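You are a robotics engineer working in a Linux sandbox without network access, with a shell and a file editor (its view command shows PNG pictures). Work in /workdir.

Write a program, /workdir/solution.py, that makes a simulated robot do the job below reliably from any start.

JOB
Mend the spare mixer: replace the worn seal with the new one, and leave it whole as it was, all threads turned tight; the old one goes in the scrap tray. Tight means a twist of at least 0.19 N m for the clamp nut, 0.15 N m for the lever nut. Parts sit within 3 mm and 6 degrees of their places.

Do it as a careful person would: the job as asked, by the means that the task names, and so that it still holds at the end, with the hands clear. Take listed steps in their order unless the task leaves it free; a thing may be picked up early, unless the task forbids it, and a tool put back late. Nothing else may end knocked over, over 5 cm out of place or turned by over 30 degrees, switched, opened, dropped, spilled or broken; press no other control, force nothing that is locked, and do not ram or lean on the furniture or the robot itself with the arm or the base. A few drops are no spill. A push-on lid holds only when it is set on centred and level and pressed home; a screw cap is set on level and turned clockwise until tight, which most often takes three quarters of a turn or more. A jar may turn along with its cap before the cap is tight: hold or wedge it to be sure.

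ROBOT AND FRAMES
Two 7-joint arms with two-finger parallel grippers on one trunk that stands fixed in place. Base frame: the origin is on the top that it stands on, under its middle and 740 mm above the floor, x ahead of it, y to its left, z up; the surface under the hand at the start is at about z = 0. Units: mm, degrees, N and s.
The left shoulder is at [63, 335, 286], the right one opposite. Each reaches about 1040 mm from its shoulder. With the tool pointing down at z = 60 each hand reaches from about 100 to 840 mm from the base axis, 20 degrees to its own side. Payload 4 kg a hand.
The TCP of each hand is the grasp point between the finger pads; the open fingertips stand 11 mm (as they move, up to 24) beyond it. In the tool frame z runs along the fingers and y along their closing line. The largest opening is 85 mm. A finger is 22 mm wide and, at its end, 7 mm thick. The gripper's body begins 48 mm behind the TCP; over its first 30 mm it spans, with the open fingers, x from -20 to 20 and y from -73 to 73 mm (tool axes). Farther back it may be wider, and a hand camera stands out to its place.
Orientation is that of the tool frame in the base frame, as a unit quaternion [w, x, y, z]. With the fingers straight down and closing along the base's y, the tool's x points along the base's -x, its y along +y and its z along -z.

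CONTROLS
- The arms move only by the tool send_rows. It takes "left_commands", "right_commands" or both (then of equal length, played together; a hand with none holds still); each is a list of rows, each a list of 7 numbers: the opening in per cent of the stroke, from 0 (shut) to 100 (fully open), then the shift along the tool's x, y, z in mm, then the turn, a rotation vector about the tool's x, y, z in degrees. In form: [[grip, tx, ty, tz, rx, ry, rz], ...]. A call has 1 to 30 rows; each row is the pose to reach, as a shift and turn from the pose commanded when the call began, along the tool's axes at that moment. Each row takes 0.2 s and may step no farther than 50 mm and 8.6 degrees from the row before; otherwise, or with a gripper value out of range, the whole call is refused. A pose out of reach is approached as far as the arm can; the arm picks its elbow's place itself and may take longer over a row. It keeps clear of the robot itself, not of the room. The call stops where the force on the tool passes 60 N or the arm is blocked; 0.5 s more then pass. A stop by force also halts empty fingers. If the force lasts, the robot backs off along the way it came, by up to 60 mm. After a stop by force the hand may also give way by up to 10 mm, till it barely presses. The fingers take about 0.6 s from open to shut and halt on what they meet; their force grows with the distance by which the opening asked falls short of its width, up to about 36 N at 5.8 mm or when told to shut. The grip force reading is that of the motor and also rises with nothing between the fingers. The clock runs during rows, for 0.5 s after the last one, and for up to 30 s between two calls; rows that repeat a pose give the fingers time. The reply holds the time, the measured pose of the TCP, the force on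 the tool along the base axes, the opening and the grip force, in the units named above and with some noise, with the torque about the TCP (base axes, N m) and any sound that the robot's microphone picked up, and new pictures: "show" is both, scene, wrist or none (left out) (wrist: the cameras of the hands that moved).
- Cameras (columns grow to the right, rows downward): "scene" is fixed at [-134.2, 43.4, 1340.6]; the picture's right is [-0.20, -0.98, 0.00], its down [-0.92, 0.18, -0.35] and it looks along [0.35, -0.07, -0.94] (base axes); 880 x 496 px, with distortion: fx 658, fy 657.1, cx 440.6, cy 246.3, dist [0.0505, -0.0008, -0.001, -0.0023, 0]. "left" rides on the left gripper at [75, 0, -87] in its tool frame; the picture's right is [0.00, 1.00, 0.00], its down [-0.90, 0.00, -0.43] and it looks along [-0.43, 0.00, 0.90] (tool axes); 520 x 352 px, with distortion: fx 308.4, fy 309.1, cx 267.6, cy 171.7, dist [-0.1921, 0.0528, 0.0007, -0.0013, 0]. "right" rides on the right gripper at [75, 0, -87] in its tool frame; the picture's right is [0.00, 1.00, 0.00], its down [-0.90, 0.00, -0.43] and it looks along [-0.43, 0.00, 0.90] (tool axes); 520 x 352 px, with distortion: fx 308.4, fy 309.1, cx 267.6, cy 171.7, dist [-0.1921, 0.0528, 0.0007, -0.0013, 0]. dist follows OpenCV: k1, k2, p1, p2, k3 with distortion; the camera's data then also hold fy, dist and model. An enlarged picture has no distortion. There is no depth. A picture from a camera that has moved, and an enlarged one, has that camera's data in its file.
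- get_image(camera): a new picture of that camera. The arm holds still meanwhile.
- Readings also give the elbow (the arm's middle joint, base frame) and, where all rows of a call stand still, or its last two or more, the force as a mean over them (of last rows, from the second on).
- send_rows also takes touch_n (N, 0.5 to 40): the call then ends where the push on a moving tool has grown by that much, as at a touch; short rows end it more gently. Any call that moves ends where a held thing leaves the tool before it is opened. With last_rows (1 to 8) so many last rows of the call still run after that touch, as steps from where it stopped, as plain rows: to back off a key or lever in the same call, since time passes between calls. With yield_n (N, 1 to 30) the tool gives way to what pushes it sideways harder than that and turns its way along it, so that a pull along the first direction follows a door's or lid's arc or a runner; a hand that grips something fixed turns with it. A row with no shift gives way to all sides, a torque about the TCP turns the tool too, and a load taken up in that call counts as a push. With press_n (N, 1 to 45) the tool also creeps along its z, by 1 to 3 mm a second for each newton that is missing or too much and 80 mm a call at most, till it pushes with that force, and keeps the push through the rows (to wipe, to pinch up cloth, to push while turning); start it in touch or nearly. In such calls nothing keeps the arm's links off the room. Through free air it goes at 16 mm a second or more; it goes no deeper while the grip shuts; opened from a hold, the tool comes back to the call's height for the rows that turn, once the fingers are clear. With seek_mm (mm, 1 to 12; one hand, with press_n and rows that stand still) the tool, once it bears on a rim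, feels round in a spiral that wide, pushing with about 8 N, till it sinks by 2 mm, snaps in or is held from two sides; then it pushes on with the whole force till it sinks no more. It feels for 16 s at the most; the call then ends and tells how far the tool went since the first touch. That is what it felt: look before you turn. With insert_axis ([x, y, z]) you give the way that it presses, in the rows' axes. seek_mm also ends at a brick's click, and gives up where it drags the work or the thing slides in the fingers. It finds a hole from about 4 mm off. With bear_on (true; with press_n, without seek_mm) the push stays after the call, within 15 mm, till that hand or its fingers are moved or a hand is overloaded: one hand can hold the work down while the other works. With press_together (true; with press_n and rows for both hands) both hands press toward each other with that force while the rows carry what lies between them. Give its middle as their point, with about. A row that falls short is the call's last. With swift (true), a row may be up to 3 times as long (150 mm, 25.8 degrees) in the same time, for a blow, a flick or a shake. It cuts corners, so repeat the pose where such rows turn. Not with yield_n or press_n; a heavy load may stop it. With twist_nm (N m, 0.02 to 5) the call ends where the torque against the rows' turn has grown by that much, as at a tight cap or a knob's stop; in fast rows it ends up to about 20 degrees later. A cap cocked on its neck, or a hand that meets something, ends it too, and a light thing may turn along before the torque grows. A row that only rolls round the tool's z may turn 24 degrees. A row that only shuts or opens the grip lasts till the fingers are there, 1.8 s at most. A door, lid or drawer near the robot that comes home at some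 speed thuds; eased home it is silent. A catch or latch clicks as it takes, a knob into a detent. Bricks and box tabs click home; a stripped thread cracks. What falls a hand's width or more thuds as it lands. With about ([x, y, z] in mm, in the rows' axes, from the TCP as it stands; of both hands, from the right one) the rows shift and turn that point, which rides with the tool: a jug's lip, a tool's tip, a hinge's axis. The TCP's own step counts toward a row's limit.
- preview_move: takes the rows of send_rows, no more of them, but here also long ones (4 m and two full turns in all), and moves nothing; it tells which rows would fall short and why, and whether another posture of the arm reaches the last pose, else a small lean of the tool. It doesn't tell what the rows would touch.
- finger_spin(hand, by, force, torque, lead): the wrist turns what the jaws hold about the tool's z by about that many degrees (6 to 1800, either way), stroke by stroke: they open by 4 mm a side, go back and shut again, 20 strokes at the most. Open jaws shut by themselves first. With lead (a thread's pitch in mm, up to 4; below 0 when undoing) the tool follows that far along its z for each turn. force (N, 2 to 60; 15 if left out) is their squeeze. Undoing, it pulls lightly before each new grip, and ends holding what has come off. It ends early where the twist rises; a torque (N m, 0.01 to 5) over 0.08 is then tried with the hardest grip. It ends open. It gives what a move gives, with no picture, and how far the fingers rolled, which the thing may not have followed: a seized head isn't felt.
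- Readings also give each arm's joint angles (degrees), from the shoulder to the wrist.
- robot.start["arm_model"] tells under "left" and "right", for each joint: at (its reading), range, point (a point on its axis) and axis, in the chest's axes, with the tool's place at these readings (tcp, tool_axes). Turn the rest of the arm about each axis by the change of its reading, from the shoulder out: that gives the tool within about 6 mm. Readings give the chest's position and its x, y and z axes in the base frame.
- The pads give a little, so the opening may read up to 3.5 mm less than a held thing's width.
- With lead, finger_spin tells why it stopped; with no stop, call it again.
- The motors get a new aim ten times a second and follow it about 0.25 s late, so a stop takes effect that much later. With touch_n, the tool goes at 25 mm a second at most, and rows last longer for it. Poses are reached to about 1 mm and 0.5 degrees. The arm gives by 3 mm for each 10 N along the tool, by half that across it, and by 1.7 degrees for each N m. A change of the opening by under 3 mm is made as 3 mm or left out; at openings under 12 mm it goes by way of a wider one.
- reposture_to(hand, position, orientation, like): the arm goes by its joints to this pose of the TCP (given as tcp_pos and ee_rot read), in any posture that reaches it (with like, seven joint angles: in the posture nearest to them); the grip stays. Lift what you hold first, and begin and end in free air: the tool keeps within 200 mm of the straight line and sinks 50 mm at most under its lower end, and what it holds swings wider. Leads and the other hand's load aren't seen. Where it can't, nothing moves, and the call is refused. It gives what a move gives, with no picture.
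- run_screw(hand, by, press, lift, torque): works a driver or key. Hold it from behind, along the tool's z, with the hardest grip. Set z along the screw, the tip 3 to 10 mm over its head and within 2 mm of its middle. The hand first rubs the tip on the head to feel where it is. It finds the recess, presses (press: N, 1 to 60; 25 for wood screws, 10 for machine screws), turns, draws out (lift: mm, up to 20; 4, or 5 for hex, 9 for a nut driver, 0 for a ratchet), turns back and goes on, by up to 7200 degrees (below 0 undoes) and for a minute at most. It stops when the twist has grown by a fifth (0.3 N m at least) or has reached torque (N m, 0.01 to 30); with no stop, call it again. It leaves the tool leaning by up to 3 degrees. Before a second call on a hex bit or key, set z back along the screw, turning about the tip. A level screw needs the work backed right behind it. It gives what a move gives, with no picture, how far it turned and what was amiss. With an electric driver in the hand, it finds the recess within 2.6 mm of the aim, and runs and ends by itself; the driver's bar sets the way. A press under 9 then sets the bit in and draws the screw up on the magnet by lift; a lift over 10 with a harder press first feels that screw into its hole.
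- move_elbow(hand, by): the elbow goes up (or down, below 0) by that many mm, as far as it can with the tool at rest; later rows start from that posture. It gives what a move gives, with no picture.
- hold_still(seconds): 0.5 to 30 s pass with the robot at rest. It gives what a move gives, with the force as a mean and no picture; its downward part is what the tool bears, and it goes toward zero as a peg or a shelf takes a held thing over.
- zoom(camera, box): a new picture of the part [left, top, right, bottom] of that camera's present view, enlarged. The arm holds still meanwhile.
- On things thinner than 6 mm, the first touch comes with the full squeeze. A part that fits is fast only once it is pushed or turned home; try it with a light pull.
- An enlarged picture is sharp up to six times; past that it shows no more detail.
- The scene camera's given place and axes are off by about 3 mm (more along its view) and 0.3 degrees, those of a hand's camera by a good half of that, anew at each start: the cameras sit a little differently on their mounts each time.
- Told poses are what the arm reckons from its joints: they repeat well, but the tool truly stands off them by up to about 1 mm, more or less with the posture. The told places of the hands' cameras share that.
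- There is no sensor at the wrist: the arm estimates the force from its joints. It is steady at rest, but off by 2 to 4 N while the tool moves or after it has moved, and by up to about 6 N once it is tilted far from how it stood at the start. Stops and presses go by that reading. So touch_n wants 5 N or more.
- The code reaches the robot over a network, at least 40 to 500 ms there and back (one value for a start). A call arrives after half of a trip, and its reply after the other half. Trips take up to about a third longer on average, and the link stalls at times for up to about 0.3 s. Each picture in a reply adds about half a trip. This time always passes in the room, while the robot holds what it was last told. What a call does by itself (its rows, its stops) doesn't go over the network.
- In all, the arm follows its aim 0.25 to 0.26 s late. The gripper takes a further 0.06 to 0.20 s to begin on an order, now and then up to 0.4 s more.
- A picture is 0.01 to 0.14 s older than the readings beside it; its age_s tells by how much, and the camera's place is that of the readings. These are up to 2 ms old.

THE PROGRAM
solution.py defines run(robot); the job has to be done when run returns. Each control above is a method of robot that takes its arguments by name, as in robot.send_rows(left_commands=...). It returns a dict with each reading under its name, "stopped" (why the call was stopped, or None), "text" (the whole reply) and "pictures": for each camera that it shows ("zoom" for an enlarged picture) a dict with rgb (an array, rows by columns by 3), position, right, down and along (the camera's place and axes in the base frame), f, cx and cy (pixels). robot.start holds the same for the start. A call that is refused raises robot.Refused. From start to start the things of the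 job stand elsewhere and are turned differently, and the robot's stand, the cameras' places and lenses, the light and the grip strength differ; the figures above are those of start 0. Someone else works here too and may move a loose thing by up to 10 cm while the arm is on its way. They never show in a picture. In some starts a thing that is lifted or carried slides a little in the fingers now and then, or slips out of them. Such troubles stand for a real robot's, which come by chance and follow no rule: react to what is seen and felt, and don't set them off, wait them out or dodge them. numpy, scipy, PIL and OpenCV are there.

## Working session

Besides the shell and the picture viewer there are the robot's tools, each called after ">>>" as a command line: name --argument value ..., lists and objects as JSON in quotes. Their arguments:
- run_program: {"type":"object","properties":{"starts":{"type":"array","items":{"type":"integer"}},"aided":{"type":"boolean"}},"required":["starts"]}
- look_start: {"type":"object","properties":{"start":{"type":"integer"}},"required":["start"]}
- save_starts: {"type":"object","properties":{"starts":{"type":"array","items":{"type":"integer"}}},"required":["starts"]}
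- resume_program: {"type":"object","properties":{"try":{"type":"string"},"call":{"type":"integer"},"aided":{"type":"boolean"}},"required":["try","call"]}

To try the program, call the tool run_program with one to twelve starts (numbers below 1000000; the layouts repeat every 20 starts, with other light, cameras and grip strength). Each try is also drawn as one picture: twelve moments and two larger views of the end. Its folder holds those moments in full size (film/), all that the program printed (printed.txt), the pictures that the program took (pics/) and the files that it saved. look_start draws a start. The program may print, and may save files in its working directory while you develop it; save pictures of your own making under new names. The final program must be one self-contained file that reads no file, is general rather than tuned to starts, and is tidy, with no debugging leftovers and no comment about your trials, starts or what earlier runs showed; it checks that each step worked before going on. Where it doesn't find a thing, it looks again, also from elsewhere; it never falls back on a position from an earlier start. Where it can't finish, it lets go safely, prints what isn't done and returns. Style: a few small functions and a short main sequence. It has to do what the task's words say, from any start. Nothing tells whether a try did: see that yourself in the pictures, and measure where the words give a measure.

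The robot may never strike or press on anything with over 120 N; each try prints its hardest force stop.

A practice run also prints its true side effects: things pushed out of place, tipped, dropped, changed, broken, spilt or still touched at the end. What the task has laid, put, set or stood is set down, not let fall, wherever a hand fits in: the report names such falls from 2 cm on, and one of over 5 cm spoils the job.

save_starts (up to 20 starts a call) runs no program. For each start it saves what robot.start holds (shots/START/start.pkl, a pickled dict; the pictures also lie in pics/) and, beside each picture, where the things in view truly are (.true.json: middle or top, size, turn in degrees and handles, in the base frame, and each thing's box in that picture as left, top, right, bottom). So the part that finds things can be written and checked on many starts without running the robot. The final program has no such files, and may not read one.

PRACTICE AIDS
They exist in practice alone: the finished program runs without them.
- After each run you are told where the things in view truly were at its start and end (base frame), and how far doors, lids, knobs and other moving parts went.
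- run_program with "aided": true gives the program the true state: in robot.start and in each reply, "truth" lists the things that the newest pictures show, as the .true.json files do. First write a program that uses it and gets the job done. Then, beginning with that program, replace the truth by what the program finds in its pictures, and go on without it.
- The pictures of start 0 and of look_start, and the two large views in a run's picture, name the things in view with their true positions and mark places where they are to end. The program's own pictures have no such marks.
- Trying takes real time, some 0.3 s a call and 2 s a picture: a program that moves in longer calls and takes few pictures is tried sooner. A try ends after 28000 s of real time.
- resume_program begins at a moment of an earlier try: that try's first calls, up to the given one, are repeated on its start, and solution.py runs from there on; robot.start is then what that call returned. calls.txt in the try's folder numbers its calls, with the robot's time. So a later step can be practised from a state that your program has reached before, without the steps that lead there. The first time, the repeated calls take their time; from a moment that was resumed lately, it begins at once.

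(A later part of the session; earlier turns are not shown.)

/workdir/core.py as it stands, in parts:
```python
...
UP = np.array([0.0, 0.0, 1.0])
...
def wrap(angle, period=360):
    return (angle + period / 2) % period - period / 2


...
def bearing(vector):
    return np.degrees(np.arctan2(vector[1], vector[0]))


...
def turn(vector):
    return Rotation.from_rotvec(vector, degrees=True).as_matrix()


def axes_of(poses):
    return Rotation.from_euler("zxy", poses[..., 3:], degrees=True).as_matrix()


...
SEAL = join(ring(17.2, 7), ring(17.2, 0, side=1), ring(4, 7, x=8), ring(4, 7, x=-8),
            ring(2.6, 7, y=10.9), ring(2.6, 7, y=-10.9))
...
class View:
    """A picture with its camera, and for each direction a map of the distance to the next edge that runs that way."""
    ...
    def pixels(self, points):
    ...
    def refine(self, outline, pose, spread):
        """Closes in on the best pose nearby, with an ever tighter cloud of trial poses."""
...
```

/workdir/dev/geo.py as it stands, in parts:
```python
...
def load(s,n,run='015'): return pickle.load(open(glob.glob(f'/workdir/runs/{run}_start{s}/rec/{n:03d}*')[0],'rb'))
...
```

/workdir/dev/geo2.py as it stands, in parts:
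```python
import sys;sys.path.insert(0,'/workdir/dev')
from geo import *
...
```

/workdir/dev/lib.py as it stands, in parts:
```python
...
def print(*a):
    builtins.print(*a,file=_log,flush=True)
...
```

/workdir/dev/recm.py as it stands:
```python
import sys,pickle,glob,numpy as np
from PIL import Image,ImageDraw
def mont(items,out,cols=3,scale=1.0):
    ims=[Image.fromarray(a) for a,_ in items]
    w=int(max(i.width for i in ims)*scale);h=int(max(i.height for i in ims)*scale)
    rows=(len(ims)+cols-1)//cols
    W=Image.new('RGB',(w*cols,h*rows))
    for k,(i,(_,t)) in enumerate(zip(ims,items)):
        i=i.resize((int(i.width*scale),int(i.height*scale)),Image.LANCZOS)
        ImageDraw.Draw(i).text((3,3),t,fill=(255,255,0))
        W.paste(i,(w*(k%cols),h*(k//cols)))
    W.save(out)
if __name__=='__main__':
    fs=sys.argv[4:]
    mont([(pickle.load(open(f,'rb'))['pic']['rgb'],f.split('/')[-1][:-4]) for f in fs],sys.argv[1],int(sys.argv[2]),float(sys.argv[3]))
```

>>> run_program --starts '[21,28,30,25]' --aided true

```text
start 21: the program ran to its end; ended at 343 s after 165 calls; force stops 0; side effects: mixer seal is still touched; picture: runs/018_start21/film.png
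truly, at the start (base frame, mm): new seal middle [146.0, 138.0, 22.0], turned -58.0 degrees; mixer lever middle [246.0, -20.0, 162.0], turned -90.0 degrees; chrome cover middle [279.0, -20.0, 111.0], turned -90.0 degrees; lever nut middle [279.0, -20.0, 174.0], turned -90.0 degrees; scrap tray top [363.0, 148.0, 4.0], turned -79.0 degrees; spare mixer leaflet middle [550.0, -24.0, 133.0], turned -90.0 degrees; glass lid middle [309.0, -190.0, 7.0], turned -90.0 degrees; scrap tray middle [363.0, 148.0, 13.0], turned -79.0 degrees; yellow plum jar middle [289.0, -280.0, 35.0], turned -90.0 degrees; glass lid middle [219.0, -195.0, 7.0], turned -90.0 degrees; glass lid middle [379.0, -280.0, 7.0], turned -90.0 degrees
truly, at the end (base frame, mm): new seal middle [283.0, -18.0, 102.0], turned -90.0 degrees; mixer cartridge middle [461.0, 481.0, 42.0], turned -30.0 degrees; thrust ring middle [461.0, 481.0, 40.0], turned -29.0 degrees; mixer lever middle [398.0, 362.0, 15.0], turned -92.0 degrees; clamp nut middle [382.0, 432.0, 32.0], turned 30.0 degrees; chrome cover middle [522.0, 380.0, 35.0], turned -32.0 degrees; lever nut middle [380.0, 291.0, 8.0], turned 91.0 degrees; worn seal middle [368.0, 148.0, 8.0], turned -20.0 degrees; scrap tray top [363.0, 148.0, 4.0], turned -79.0 degrees; glass lid middle [309.0, -190.0, 7.0], turned -90.0 degrees; scrap tray middle [363.0, 148.0, 13.0], turned -79.0 degrees; glass lid middle [219.0, -195.0, 7.0], turned -90.0 degrees; seal stand middle [147.0, 138.0, 9.0], turned 122.0 degrees; spare mixer leaflet middle [550.0, -24.0, 133.0], turned -90.0 degrees; yellow plum jar middle [289.0, -280.0, 35.0], turned -90.0 degrees; cherry jar middle [199.0, -285.0, 35.0], turned -90.0 degrees
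FAILED <run_path>.Trouble: the new seal does not go on

start 28: the program ran to its end; ended at 376 s after 155 calls; force stops 0; side effects: mixer seal is still touched; picture: runs/018_start28/film.png
truly, at the start (base frame, mm): new seal middle [166.0, 46.0, 22.0], turned -108.0 degrees; mixer lever middle [196.0, -120.0, 162.0], turned -90.0 degrees; chrome cover middle [229.0, -120.0, 111.0], turned -90.0 degrees; lever nut middle [229.0, -120.0, 174.0], turned -90.0 degrees; scrap tray top [297.0, 126.0, 4.0], turned -97.0 degrees; spare mixer leaflet middle [493.0, -100.0, 133.0], turned -88.0 degrees; scrap tray middle [297.0, 126.0, 13.0], turned -97.0 degrees; seal stand middle [166.0, 46.0, 9.0], turned 72.0 degrees; yellow plum jar middle [239.0, -380.0, 35.0], turned -90.0 degrees; glass lid middle [259.0, -290.0, 7.0], turned -90.0 degrees
truly, at the end (base frame, mm): new seal middle [234.0, -119.0, 103.0], turned -90.0 degrees; mixer cartridge middle [101.0, 0.0, 42.0], turned -20.0 degrees; thrust ring middle [101.0, 0.0, 40.0], turned -18.0 degrees; clamp nut middle [242.0, 20.0, 32.0], turned 90.0 degrees; chrome cover middle [380.0, 380.0, 35.0], turned -19.0 degrees; worn seal middle [302.0, 125.0, 8.0], turned -18.0 degrees; scrap tray top [297.0, 126.0, 4.0], turned -97.0 degrees; glass lid middle [259.0, -290.0, 7.0], turned -90.0 degrees; seal stand middle [167.0, 47.0, 9.0], turned 72.0 degrees; glass lid middle [169.0, -295.0, 7.0], turned -90.0 degrees; spare mixer leaflet middle [493.0, -100.0, 133.0], turned -88.0 degrees; yellow plum jar middle [239.0, -380.0, 35.0], turned -90.0 degrees; scrap tray middle [297.0, 126.0, 13.0], turned -97.0 degrees; cherry jar middle [149.0, -385.0, 35.0], turned -90.0 degrees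; glass lid middle [329.0, -380.0, 7.0], turned -90.0 degrees; preserving leaflet middle [496.0, -640.0, 133.0], turned -90.0 degrees
FAILED <run_path>.Trouble: the new seal does not go on

start 30: the program ran to its end; ended at 330 s after 162 calls; force stops 0; side effects: mixer seal is still touched; picture: runs/018_start30/film.png
truly, at the start (base frame, mm): new seal middle [253.0, -171.0, 22.0], turned -67.0 degrees; mixer lever middle [346.0, -220.0, 162.0], turned -90.0 degrees; chrome cover middle [379.0, -220.0, 111.0], turned -90.0 degrees; lever nut middle [379.0, -220.0, 174.0], turned -90.0 degrees; scrap tray top [449.0, -43.0, 4.0], turned -102.0 degrees; yellow plum jar middle [389.0, -480.0, 35.0], turned -90.0 degrees; scrap tray middle [449.0, -43.0, 13.0], turned -102.0 degrees; yellow plum jar middle [384.0, -570.0, 35.0], turned -90.0 degrees; cherry jar middle [299.0, -485.0, 35.0], turned -90.0 degrees; glass lid middle [479.0, -480.0, 7.0], turned -90.0 degrees; glass lid middle [409.0, -390.0, 7.0], turned -90.0 degrees; cherry jar middle [294.0, -575.0, 35.0], turned -90.0 degrees; spare mixer leaflet middle [641.0, -236.0, 133.0], turned -93.0 degrees; glass lid middle [474.0, -575.0, 7.0], turned -90.0 degrees; glass lid middle [319.0, -395.0, 7.0], turned -90.0 degrees
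truly, at the end (base frame, mm): new seal middle [379.0, -223.0, 103.0], turned -90.0 degrees; mixer cartridge middle [421.0, 99.0, 42.0], turned -29.0 degrees; thrust ring middle [421.0, 99.0, 40.0], turned -28.0 degrees; mixer lever middle [206.0, -49.0, 15.0], turned -92.0 degrees; clamp nut middle [260.0, 29.0, 32.0], turned 90.0 degrees; chrome cover middle [349.0, 0.0, 35.0], turned -30.0 degrees; lever nut middle [309.0, -70.0, 8.0], turned 88.0 degrees; worn seal middle [453.0, -44.0, 8.0], turned -40.0 degrees; scrap tray top [449.0, -43.0, 4.0], turned -102.0 degrees; seal stand middle [254.0, -170.0, 9.0], turned 113.0 degrees; glass lid middle [409.0, -390.0, 7.0], turned -90.0 degrees; glass lid middle [319.0, -395.0, 7.0], turned -90.0 degrees; scrap tray middle [449.0, -43.0, 13.0], turned -102.0 degrees; spare mixer leaflet middle [641.0, -236.0, 133.0], turned -93.0 degrees; yellow plum jar middle [389.0, -480.0, 35.0], turned -90.0 degrees; cherry jar middle [299.0, -485.0, 35.0], turned -90.0 degrees
FAILED <run_path>.Trouble: the new seal does not go on

start 25: the program ran to its end; ended at 355 s after 157 calls; force stops 0; side effects: mixer seal is still touched; picture: runs/018_start25/film.png
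truly, at the start (base frame, mm): new seal middle [329.0, 37.0, 22.0], turned -53.0 degrees; mixer lever middle [346.0, -120.0, 162.0], turned -90.0 degrees; chrome cover middle [379.0, -120.0, 111.0], turned -90.0 degrees; lever nut middle [379.0, -120.0, 174.0], turned -90.0 degrees; scrap tray top [466.0, 68.0, 4.0], turned -120.0 degrees; yellow plum jar middle [389.0, -380.0, 35.0], turned -90.0 degrees; glass lid middle [409.0, -290.0, 7.0], turned -90.0 degrees; glass lid middle [479.0, -380.0, 7.0], turned -90.0 degrees; spare mixer leaflet middle [653.0, -137.0, 133.0], turned -90.0 degrees; cherry jar middle [299.0, -385.0, 35.0], turned -90.0 degrees; glass lid middle [319.0, -295.0, 7.0], turned -90.0 degrees; yellow plum jar middle [384.0, -470.0, 35.0], turned -90.0 degrees; glass lid middle [474.0, -475.0, 7.0], turned -90.0 degrees; seal stand middle [329.0, 37.0, 9.0], turned 127.0 degrees; scrap tray middle [466.0, 68.0, 13.0], turned -120.0 degrees; cherry jar middle [294.0, -475.0, 35.0], turned -90.0 degrees
truly, at the end (base frame, mm): new seal middle [379.0, -123.0, 103.0], turned -90.0 degrees; mixer lever middle [348.0, 140.0, 15.0], turned -92.0 degrees; chrome cover middle [152.0, -9.0, 35.0], turned -35.0 degrees; lever nut middle [231.0, -1.0, 8.0], turned 89.0 degrees; worn seal middle [469.0, 68.0, 8.0], turned -62.0 degrees; scrap tray top [466.0, 68.0, 4.0], turned -120.0 degrees; seal stand middle [328.0, 36.0, 9.0], turned 127.0 degrees; glass lid middle [409.0, -290.0, 7.0], turned -90.0 degrees; glass lid middle [319.0, -295.0, 7.0], turned -90.0 degrees; scrap tray middle [466.0, 68.0, 13.0], turned -120.0 degrees; spare mixer leaflet middle [653.0, -137.0, 133.0], turned -90.0 degrees; yellow plum jar middle [389.0, -380.0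, 35.0], turned -90.0 degrees; cherry jar middle [299.0, -385.0, 35.0], turned -90.0 degrees; glass lid middle [479.0, -380.0, 7.0], turned -90.0 degrees; yellow plum jar middle [384.0, -470.0, 35.0], turned -90.0 degrees; cherry jar middle [294.0, -475.0, 35.0], turned -90.0 degrees
FAILED <run_path>.Trouble: the new seal does not go on
```

```bash
cd /workdir && cat > sum.sh <<'EOF'
#!/bin/sh
cd /workdir; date; for d in runs/$1*; do echo $d $(grep "^==" $d/log.txt | tail -1) $(grep "^END" $d/log.txt | cut -c1-10); grep -E "CAL|^[A-Za-z]*(Error|Trouble|Refused|Slipped)" $d/log.txt | cut -c1-200; done
EOF
chmod +x sum.sh; ./sum.sh 018
```

```text
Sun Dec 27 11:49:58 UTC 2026
runs/018_start21 == put_on new seal t=334.7 END 342.7
  CAL left [278.  -20.7] [-1.2 -0.6 -1.1]
  CAL right [279.  -19.8] [ 1.3 -0.2  1.5]
runs/018_start25 == put_on new seal t=345.0 END 354.1
  CAL left [ 378.  -119.8] [-0.4  1.4  2.7]
runs/018_start28 == put_on new seal t=365.2 END 375.0
  CAL left [ 230.  -119.8] [-0.2  1.8  0.5]
runs/018_start30 == put_on new seal t=322.2 END 329.7
  CAL left [ 380.7 -219.1] [-0.6 -1.   1.6]
```

```bash
cd /workdir && grep FIND runs/018_start25/log.txt | grep -v spot | cut -c8-170; sed -n '/== pick/,$p' runs/018_start25/log.txt | grep -v "FIND\|^  File\|^    " | cut -c1-200; grep "measure_hold" runs/018_start{21,28,30}/log.txt | grep FIND | cut -c15-16,33-200
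```

```text
13 calibrate lever nut [0.84, 0.84, 0.84] [ 377.3 -118.5  164.     0.     0.     0. ] err=[-1.7  1.5 -2.5] 0.0 tilt=0.0 0.1s
15 calibrate lever nut [0.91, 0.91, 0.9] [ 376.9 -121.   164.5    0.     0.     0. ] err=[-2.1 -1.  -2. ] 0.0 tilt=0.0 0.1s
17 calibrate lever nut [0.89, 0.89, 0.89] [ 379.4 -120.2  164.3    0.     0.     0. ] err=[ 0.4 -0.2 -2.2] 0.0 tilt=0.0 0.2s
19 inspect lever [0.66, 0.65, 0.51] [ 378.6 -120.9  150.   179.4    0.     0. ] err=[-0.9 -0.9  3. ] -0.6 tilt=0.0 0.4s
22 inspect lever nut [0.92] [ 378.1 -120.1  167.1  179.4    0.     0. ] err=[-0.9 -0.1  0.6] 0.0 tilt=0.0 0.1s
49 measure_hold lever nut [0.85, 0.85, 0.83] [ -1.8   0.8 -26.   -5.3  -0.4   2.2] err=[-1.4 -0.5 -0.3] 0.0 tilt=1.0 0.1s
56 inspect lever [0.7, 0.65, 0.65] [ 373.9 -114.2  140.2  184.9    0.     0. ] err=[-4.5  5.  -5.8] 1.9 tilt=3.0 0.4s
63 measure_hold lever [0.62, 0.62, 0.62] [   1.1    0.7  -22.2 -183.6   -0.4   -6.2] err=[ 1.  -0.1  3.5] -1.3 tilt=3.0 0.4s
72 inspect cover [0.67] [ 377.3 -119.1   75.7  179.4    0.     0. ] err=[-1.7  0.9 -0.3] 0.0 tilt=0.0 0.1s
79 measure_hold cover [0.69, 0.69, 0.69] [   0.3    0.5  -59.6 -125.3   -0.1   -0.2] err=[-2.   0.5  0.6] 0.0 tilt=0.0 0.2s
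86 inspect clamp nut [0.66, 0.66, 0.65] [ 376.8 -118.3   75.1  180.2    0.     0. ] err=[-2.2  1.7 -2.9] 0.2 tilt=0.0 0.1s
107 measure_hold clamp nut [0.85, 0.83, 0.66] [ -0.4   1.1 -59.7 -60.3  -0.7  -0.8] err=[-0.8 -0.2  0.3] -0.9 tilt=1.0 0.2s
114 inspect cartridge [0.67, 0.67, 0.66] [ 378.  -118.9   95.3  185.1    0.     0. ] err=[-1.   0.1  1.8] 2.1 tilt=0.0 0.4s
121 measure_hold cartridge [0.66, 0.66, 0.66] [  -1.2    0.9  -40.2 -121.1    0.4    0.1] err=[-1.2  0.4 -0. ] 2.2 tilt=1.0 0.4s
128 inspect worn seal [0.82, 0.81, 0.81] [ 378.2 -119.1   87.3  182.     0.     0. ] err=[-0.8 -0.1  0.8] 0.0 tilt=0.0 0.3s
134 locate scrap tray [0.59, 0.58, 0.56] [465.   69.3   0.   60.2   0.    0. ] err=[-1.   1.3  0. ] -89.8 tilt=0.0 0.3s
137 measure_hold worn seal [0.81, 0.81, 0.81] [  -4.9    0.2  -25.7 -122.8    0.1    1.9] err=[-3.2  1.1 -2. ] -0.6 tilt=0.0 0.4s
143 locate new seal [0.82, 0.82, 0.82] [327.5  37.3  18.   36.8   0.    0. ] err=[-1.5  0.3 -0.5] -0.2 tilt=0.0 0.8s
146 pick new seal [0.87, 0.87, 0.86] [327.4  37.7  18.   37.    0.    0. ] err=[-1.6  0.7 -0.5] 0.0 tilt=0.0 0.3s
151 measure_hold new seal [0.8, 0.8, 0.79] [ -2.4  -0.7 -26.9  89.8  -1.5   2. ] err=[-1.5  3.2 -2.5] -0.8 tilt=2.0 0.4s
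== pick new seal t=332.1
[142] t=334.9 travel l  p=[346.2, 11.4, 127.2] F=[1.2, -0.6, -0.5] Mz=0.07 w=84.8 gf=0.0 j=[49, 28, 3, 105, -2, 46, 3] 
[144] t=337.4 travel l  p=[328.1, 37.0, 126.9] F=[1.4, 0.1, 0.8] Mz=-0.06 w=84.8 gf=0.1 j=[48, 25, 1, 111, -1, 43, 7] 
[145] t=338.5 pick l  p=[328.6, 36.4, 72.4] F=[1.6, 0.7, 0.4] Mz=0.01 w=84.8 gf=0.1 j=[48, 32, 1, 114, -1, 34, 7] 
   >> 2.24 times; it has an f, cx and cy of its own
[147] t=341.2 pick l  p=[327.7, 37.0, 42.6] F=[0.4, -0.4, 1.0] Mz=0.12 w=48.8 gf=0.1 j=[47, 35, 0, 115, -1, 29, 7] 
[148] t=342.9 close_on l  p=[327.8, 37.0, 43.0] F=[0.2, -0.5, 1.5] Mz=0.11 w=33.6 gf=34.3 j=[47, 35, 0, 115, -1, 29, 7] 
[149] t=345.0 pick l  p=[328.2, 37.3, 72.4] F=[0.0, 0.5, -0.6] Mz=0.04 w=33.6 gf=33.8 j=[48, 31, 2, 114, -2, 34, 8] 
== put_on new seal t=345.0
[150] t=347.6 travel l  p=[378.4, -120.0, 139.9] F=[1.1, 0.7, 0.0] Mz=0.02 w=33.6 gf=34.0 j=[49, 41, -8, 77, 5, 60, 32] 
[152] t=349.4 put_on l  p=[378.6, -121.6, 132.7] F=[1.5, 0.8, 0.7] Mz=0.02 w=33.6 gf=33.8 j=[51, 40, -6, 81, 4, 55, 32] 
[153] t=351.2 put_on l {'touch_n': 7} p=[378.4, -121.6, 123.7] F=[-0.1, 1.2, 0.4] Mz=0.0 w=33.6 gf=33.8 j=[51, 41, -6, 81, 4, 54, 32] STOP stopped in row 4 (left hand): the force on the tool changed b
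[154] t=352.6 put_on l {'touch_n': 10} p=[378.5, -121.9, 123.6] F=[0.5, 0.3, 1.5] Mz=-0.05 w=33.6 gf=33.7 j=[51, 41, -6, 81, 4, 54, 32] STOP stopped in row 3 (left hand): the force on the tool changed
[155] t=354.1 put_on l {'touch_n': 14} p=[378.5, -121.9, 123.6] F=[0.7, 0.1, 0.9] Mz=0.02 w=33.6 gf=33.9 j=[50, 41, -6, 81, 4, 54, 32] STOP stopped in row 4 (left hand): the force on the tool changed 
FAILED Traceback (most recent call last):
<run_path>.Trouble: the new seal does not go on

END 354.1 {'lever nut': array([231. ,  -1. ,   0.5, 359. ,   0. ]), 'lever': array([381.5, 138.8,   0. , 178. ,   0. ]), 'cover': array([152.,  -9.,   0., 235.,   0.]), 'clamp nut': array([452., 189.,
2149 measure_hold lever nut [0.85, 0.84, 0.77] [ -2.6  -1.5 -26.4  -1.5  -1.6   2.1] err=[-1.7 -1.   0.2] 0.0 tilt=1.0 0.2s
2163 measure_hold lever [0.62, 0.61, 0.51] [ -0.   -0.8 -23.2 179.5  -0.2  -5.3] err=[ 0.2 -1.2  3.4] 1.4 tilt=4.0 0.2s
2177 measure_hold cover [0.71, 0.7, 0.7] [  -1.9   -1.   -59.1 -121.5   -0.1   -0.2] err=[-1.4 -1.1  0.1] 0.0 tilt=0.0 0.2s
21105 measure_hold clamp nut [0.87, 0.87, 0.86] [ -1.7  -0.9 -58.7 -59.5   0.1  -1. ] err=[-1.8 -0.8 -0.3] 0.2 tilt=0.0 0.2s
21119 measure_hold cartridge [0.53, 0.53, 0.36] [  -1.4   -1.   -40.9 -123.7   -0.2    1. ] err=[-2.9 -1.5  0.2] -4.0 tilt=0.0 0.3s
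21135 measure_hold worn seal [0.81, 0.81, 0.81] [  -6.4   -0.9  -25.  -121.6   -0.2    2.3] err=[-3.8 -1.5 -1.6] 0.2 tilt=0.0 0.2s
21159 measure_hold new seal [0.78, 0.78, 0.78] [ -3.9   0.  -29.  -44.7  -4.4   1.2] err=[-2.2 -2.4 -4.6] 0.5 tilt=3.0 0.4s
2849 measure_hold lever nut [0.81, 0.81, 0.8] [  0.2   0.7 -27.   10.   -0.2   3.3] err=[-0.3  0.6 -1.1] 0.0 tilt=1.0 0.2s
2863 measure_hold lever [0.6, 0.6, 0.6] [   0.1    0.4  -22.7 -180.3   -0.7   -6. ] err=[3.3 0.1 3.1] 0.0 tilt=3.0 0.5s
2877 measure_hold cover [0.75, 0.75, 0.75] [  -0.7    0.2  -65.  -110.    -0.1    0.3] err=[ 0.1  0.6 -0.9] 0.0 tilt=0.0 0.3s
28105 measure_hold clamp nut [0.83, 0.82, 0.66] [ -0.4  -0.7 -64.6  -0.5  -0.1   0.1] err=[-0.4 -0.2 -1.2] 0.4 tilt=1.0 0.2s
28119 measure_hold cartridge [0.53, 0.53, 0.52] [   0.5    0.9  -39.8 -111.7   -0.1   -0.1] err=[-0.1  0.8  0.2] -1.4 tilt=1.0 0.3s
28135 measure_hold worn seal [0.75, 0.74, 0.74] [  -2.2    0.4  -27.6 -101.     1.1    2.9] err=[-2.6  0.7 -3.2] 0.2 tilt=1.0 0.4s
28149 measure_hold new seal [0.7, 0.69, 0.69] [ -3.9  -0.2 -28.6 -16.8   0.4   2. ] err=[-2.1 -0.3 -4. ] -0.1 tilt=1.0 0.4s
3056 measure_hold lever nut [0.87, 0.85, 0.75] [  1.8   0.2 -26.4   0.1   0.    2.3] err=[ 0.5  0.4 -0.3] 0.0 tilt=1.0 0.2s
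3070 measure_hold lever [0.65, 0.64, 0.56] [   0.7    0.7  -23.4 -180.2   -0.2   -4.1] err=[2.7 0.7 2.9] 1.5 tilt=3.0 0.4s
3084 measure_hold cover [0.76, 0.75, 0.75] [   0.3    0.8  -59.9 -119.9    0.3   -0.6] err=[0.9 1.1 0.2] 0.0 tilt=0.0 0.2s
30112 measure_hold clamp nut [0.91, 0.91, 0.82] [ -0.6   0.4 -59.8   0.2   0.   -1.1] err=[ 0.1  0.9 -1.1] 0.1 tilt=0.0 0.2s
30126 measure_hold cartridge [0.57, 0.55, 0.55] [  -0.8    0.   -40.5 -114.8   -1.     0.2] err=[-1.   0.5 -0.3] 4.3 tilt=1.0 0.3s
30142 measure_hold worn seal [0.86, 0.86, 0.85] [   0.5    1.2  -24.5 -116.9    1.4    0.5] err=[0.  1.2 0.1] -0.3 tilt=1.0 0.3s
30156 measure_hold new seal [0.81, 0.8, 0.78] [ -2.9   0.9 -26.   92.    2.4   2.9] err=[ 2.   4.1 -2.4] 0.7 tilt=2.0 0.3s
```

```bash
cd /workdir && cat > dev/ev.py <<'EOF'
import sys;sys.path[:0]=['/workdir','/workdir/dev']
import core
from core import *
import pickle,glob,time
from recm import mont
np.set_printoptions(precision=1,suppress=True,linewidth=200)
def parts(): return {p.name:p for p in vars(core).values() if isinstance(p,Part)}
def records(runs,who=None,part=None):
    for f in sorted(sum((glob.glob(f'/workdir/runs/{r}*/rec/*.pkl') for r in runs.split(',')),[])):
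        d=pickle.load(open(f,'rb'))
        for k in d.get('finds',[]):
            if (who is None or k['who'] in who) and (part is None or k['part'] in part):
                k=dict(k);k['id']=f.split('/')[-3].replace('_start',':')+'/'+f[-7:-4];k['pic']=d['pic'];k['truth']=d['truth']
                v=View(d['pic'],np.zeros(3));v.eye,v.axes=k['eye'],k['axes'];k['view']=v
                t=k['true']
                if t is not None:
                    t=np.r_[t[:4],0,0]
                    if k['who']=='measure_hold':
                        p,H=k['hand'];t[:3]=(t[:3]-p)@H;t[3]=wrap(t[3]-bearing(H[:,0]))
                k['t']=t
                yield k
def draw(view,model,pose,im=None,colour=(0,255,0)):
    im=view.rgb.copy() if im is None else im
    R=axes_of(np.array(pose,float));P=model[0]@R.T+pose[:3]
    u,v,ok=view.pixels(P);ok&=((model[2]@R.T)*(view.eye-P)).sum(1)>=0
    for a,b in zip(u[ok],v[ok]): im[max(0,int(round(b))-0):int(round(b))+2,max(0,int(round(a))-0):int(round(a))+2]=colour
    return im
def edges(view):
    im=view.rgb.copy();im[view.gaps.min(0)==0]=(0,200,255);return im
EOF
cat > /tmp/r.py <<'EOF'
import sys;sys.path[:0]=['/workdir/dev']
from ev import *
it=[]
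for k in records('018',['measure_hold','pick'],['new seal','worn seal']):
    v=k['view'];best=[]
    for sx in np.arange(.97,1.05,.01):
      for sy in np.arange(.93,1.03,.01):
        R=turn(k['t'][3]*UP);m=SEAL@(R.T@np.diag([sx,sy,1])@R).T
        p=k['fits'][0][1].copy();ray=p[:3]+7*UP-v.eye;p[:3]+=ray*(k['t'][2]-.5-p[2])/ray[2];p[5]=0
        s,p=v.refine(m,p,[.4,.3,0,.5,1*(k['who']!='pick'),0]);best.append((s,sx,sy,p,m))
    s,sx,sy,p,m=max(best,key=lambda b:b[0]);print(k['id'],k['who'],k['part'],f'{s:.2f} {sx:.2f} {sy:.2f}',p,k['t'][:3],k['true'][4])
    if k['who']!='pick': it.append((draw(v,m,p),k['id']))
mont(it,'/tmp/a.png',4,.85)
EOF
python3 /tmp/r.py; grep -A1 "== put_on new\|== scrap" runs/018*/log.txt | grep -o "start[0-9]*\|w=.*gf=[0-9.]*" | tr '\n' ' '
```

```text
018:21/135 measure_hold worn seal 0.86 1.02 0.97 [  -5.4   -0.9  -23.9 -121.9   -0.2    0. ] [ -2.3  -0.2 -23.4] 0.0
018:21/154 pick new seal 0.91 1.00 0.99 [145.2 138.1  18.   32.2   0.    0. ] [146.  138.   18.5] 0.0
018:21/159 measure_hold new seal 0.83 0.98 0.95 [ -0.8   0.  -24.9 -44.7  -3.8   0. ] [ -0.6   0.2 -24.4] 3.0
018:25/137 measure_hold worn seal 0.84 1.02 0.97 [  -3.8    0.1  -24.2 -123.1   -0.1    0. ] [ -1.6   0.8 -23.7] 0.0
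018:25/146 pick new seal 0.92 1.01 1.01 [327.4  37.6  18.   36.6   0.    0. ] [329.   37.   18.5] 0.0
018:25/151 measure_hold new seal 0.85 1.01 0.96 [ -0.9  -0.8 -24.9  90.   -2.2   0. ] [  0.8   0.8 -24.4] 2.0
018:28/135 measure_hold worn seal 0.77 1.01 0.96 [  -0.1    0.4  -24.9 -101.2    0.2    0. ] [  0.5   0.1 -24.4] 1.0
018:28/144 pick new seal 0.87 1.00 1.00 [166.8  46.7  18.  -17.4   0.    0. ] [166.   46.   18.5] 0.0
018:28/149 measure_hold new seal 0.75 1.00 0.95 [ -1.2  -0.2 -25.1 -17.    0.8   0. ] [ -1.8  -0.5 -24.6] 1.0
018:30/142 measure_hold worn seal 0.86 1.01 1.01 [   0.1    1.2  -25.1 -117.3    1.5    0. ] [  0.8   0.  -24.6] 1.0
018:30/151 pick new seal 0.90 1.01 1.00 [ 254.  -169.2   18.    23.2    0.     0. ] [ 253.  -171.    18.5] 0.0
018:30/156 measure_hold new seal 0.86 1.02 0.96 [ -1.4   0.9 -24.1  91.7   2.3   0. ] [  1.2  -0.9 -23.6] 2.0
start21 start21 w=33.1 gf=33.5 start21 start21 w=33.4 gf=34.2 start25 start25 w=33.3 gf=34.0 start25 start25 w=33.6 gf=34.0 start28 start28 w=32.9 gf=39.2 start28 start28 w=33.2 gf=39.1 start30 start30 w=34.9 gf=30.5 start30 start30 w=33.6 gf=30.9 
```

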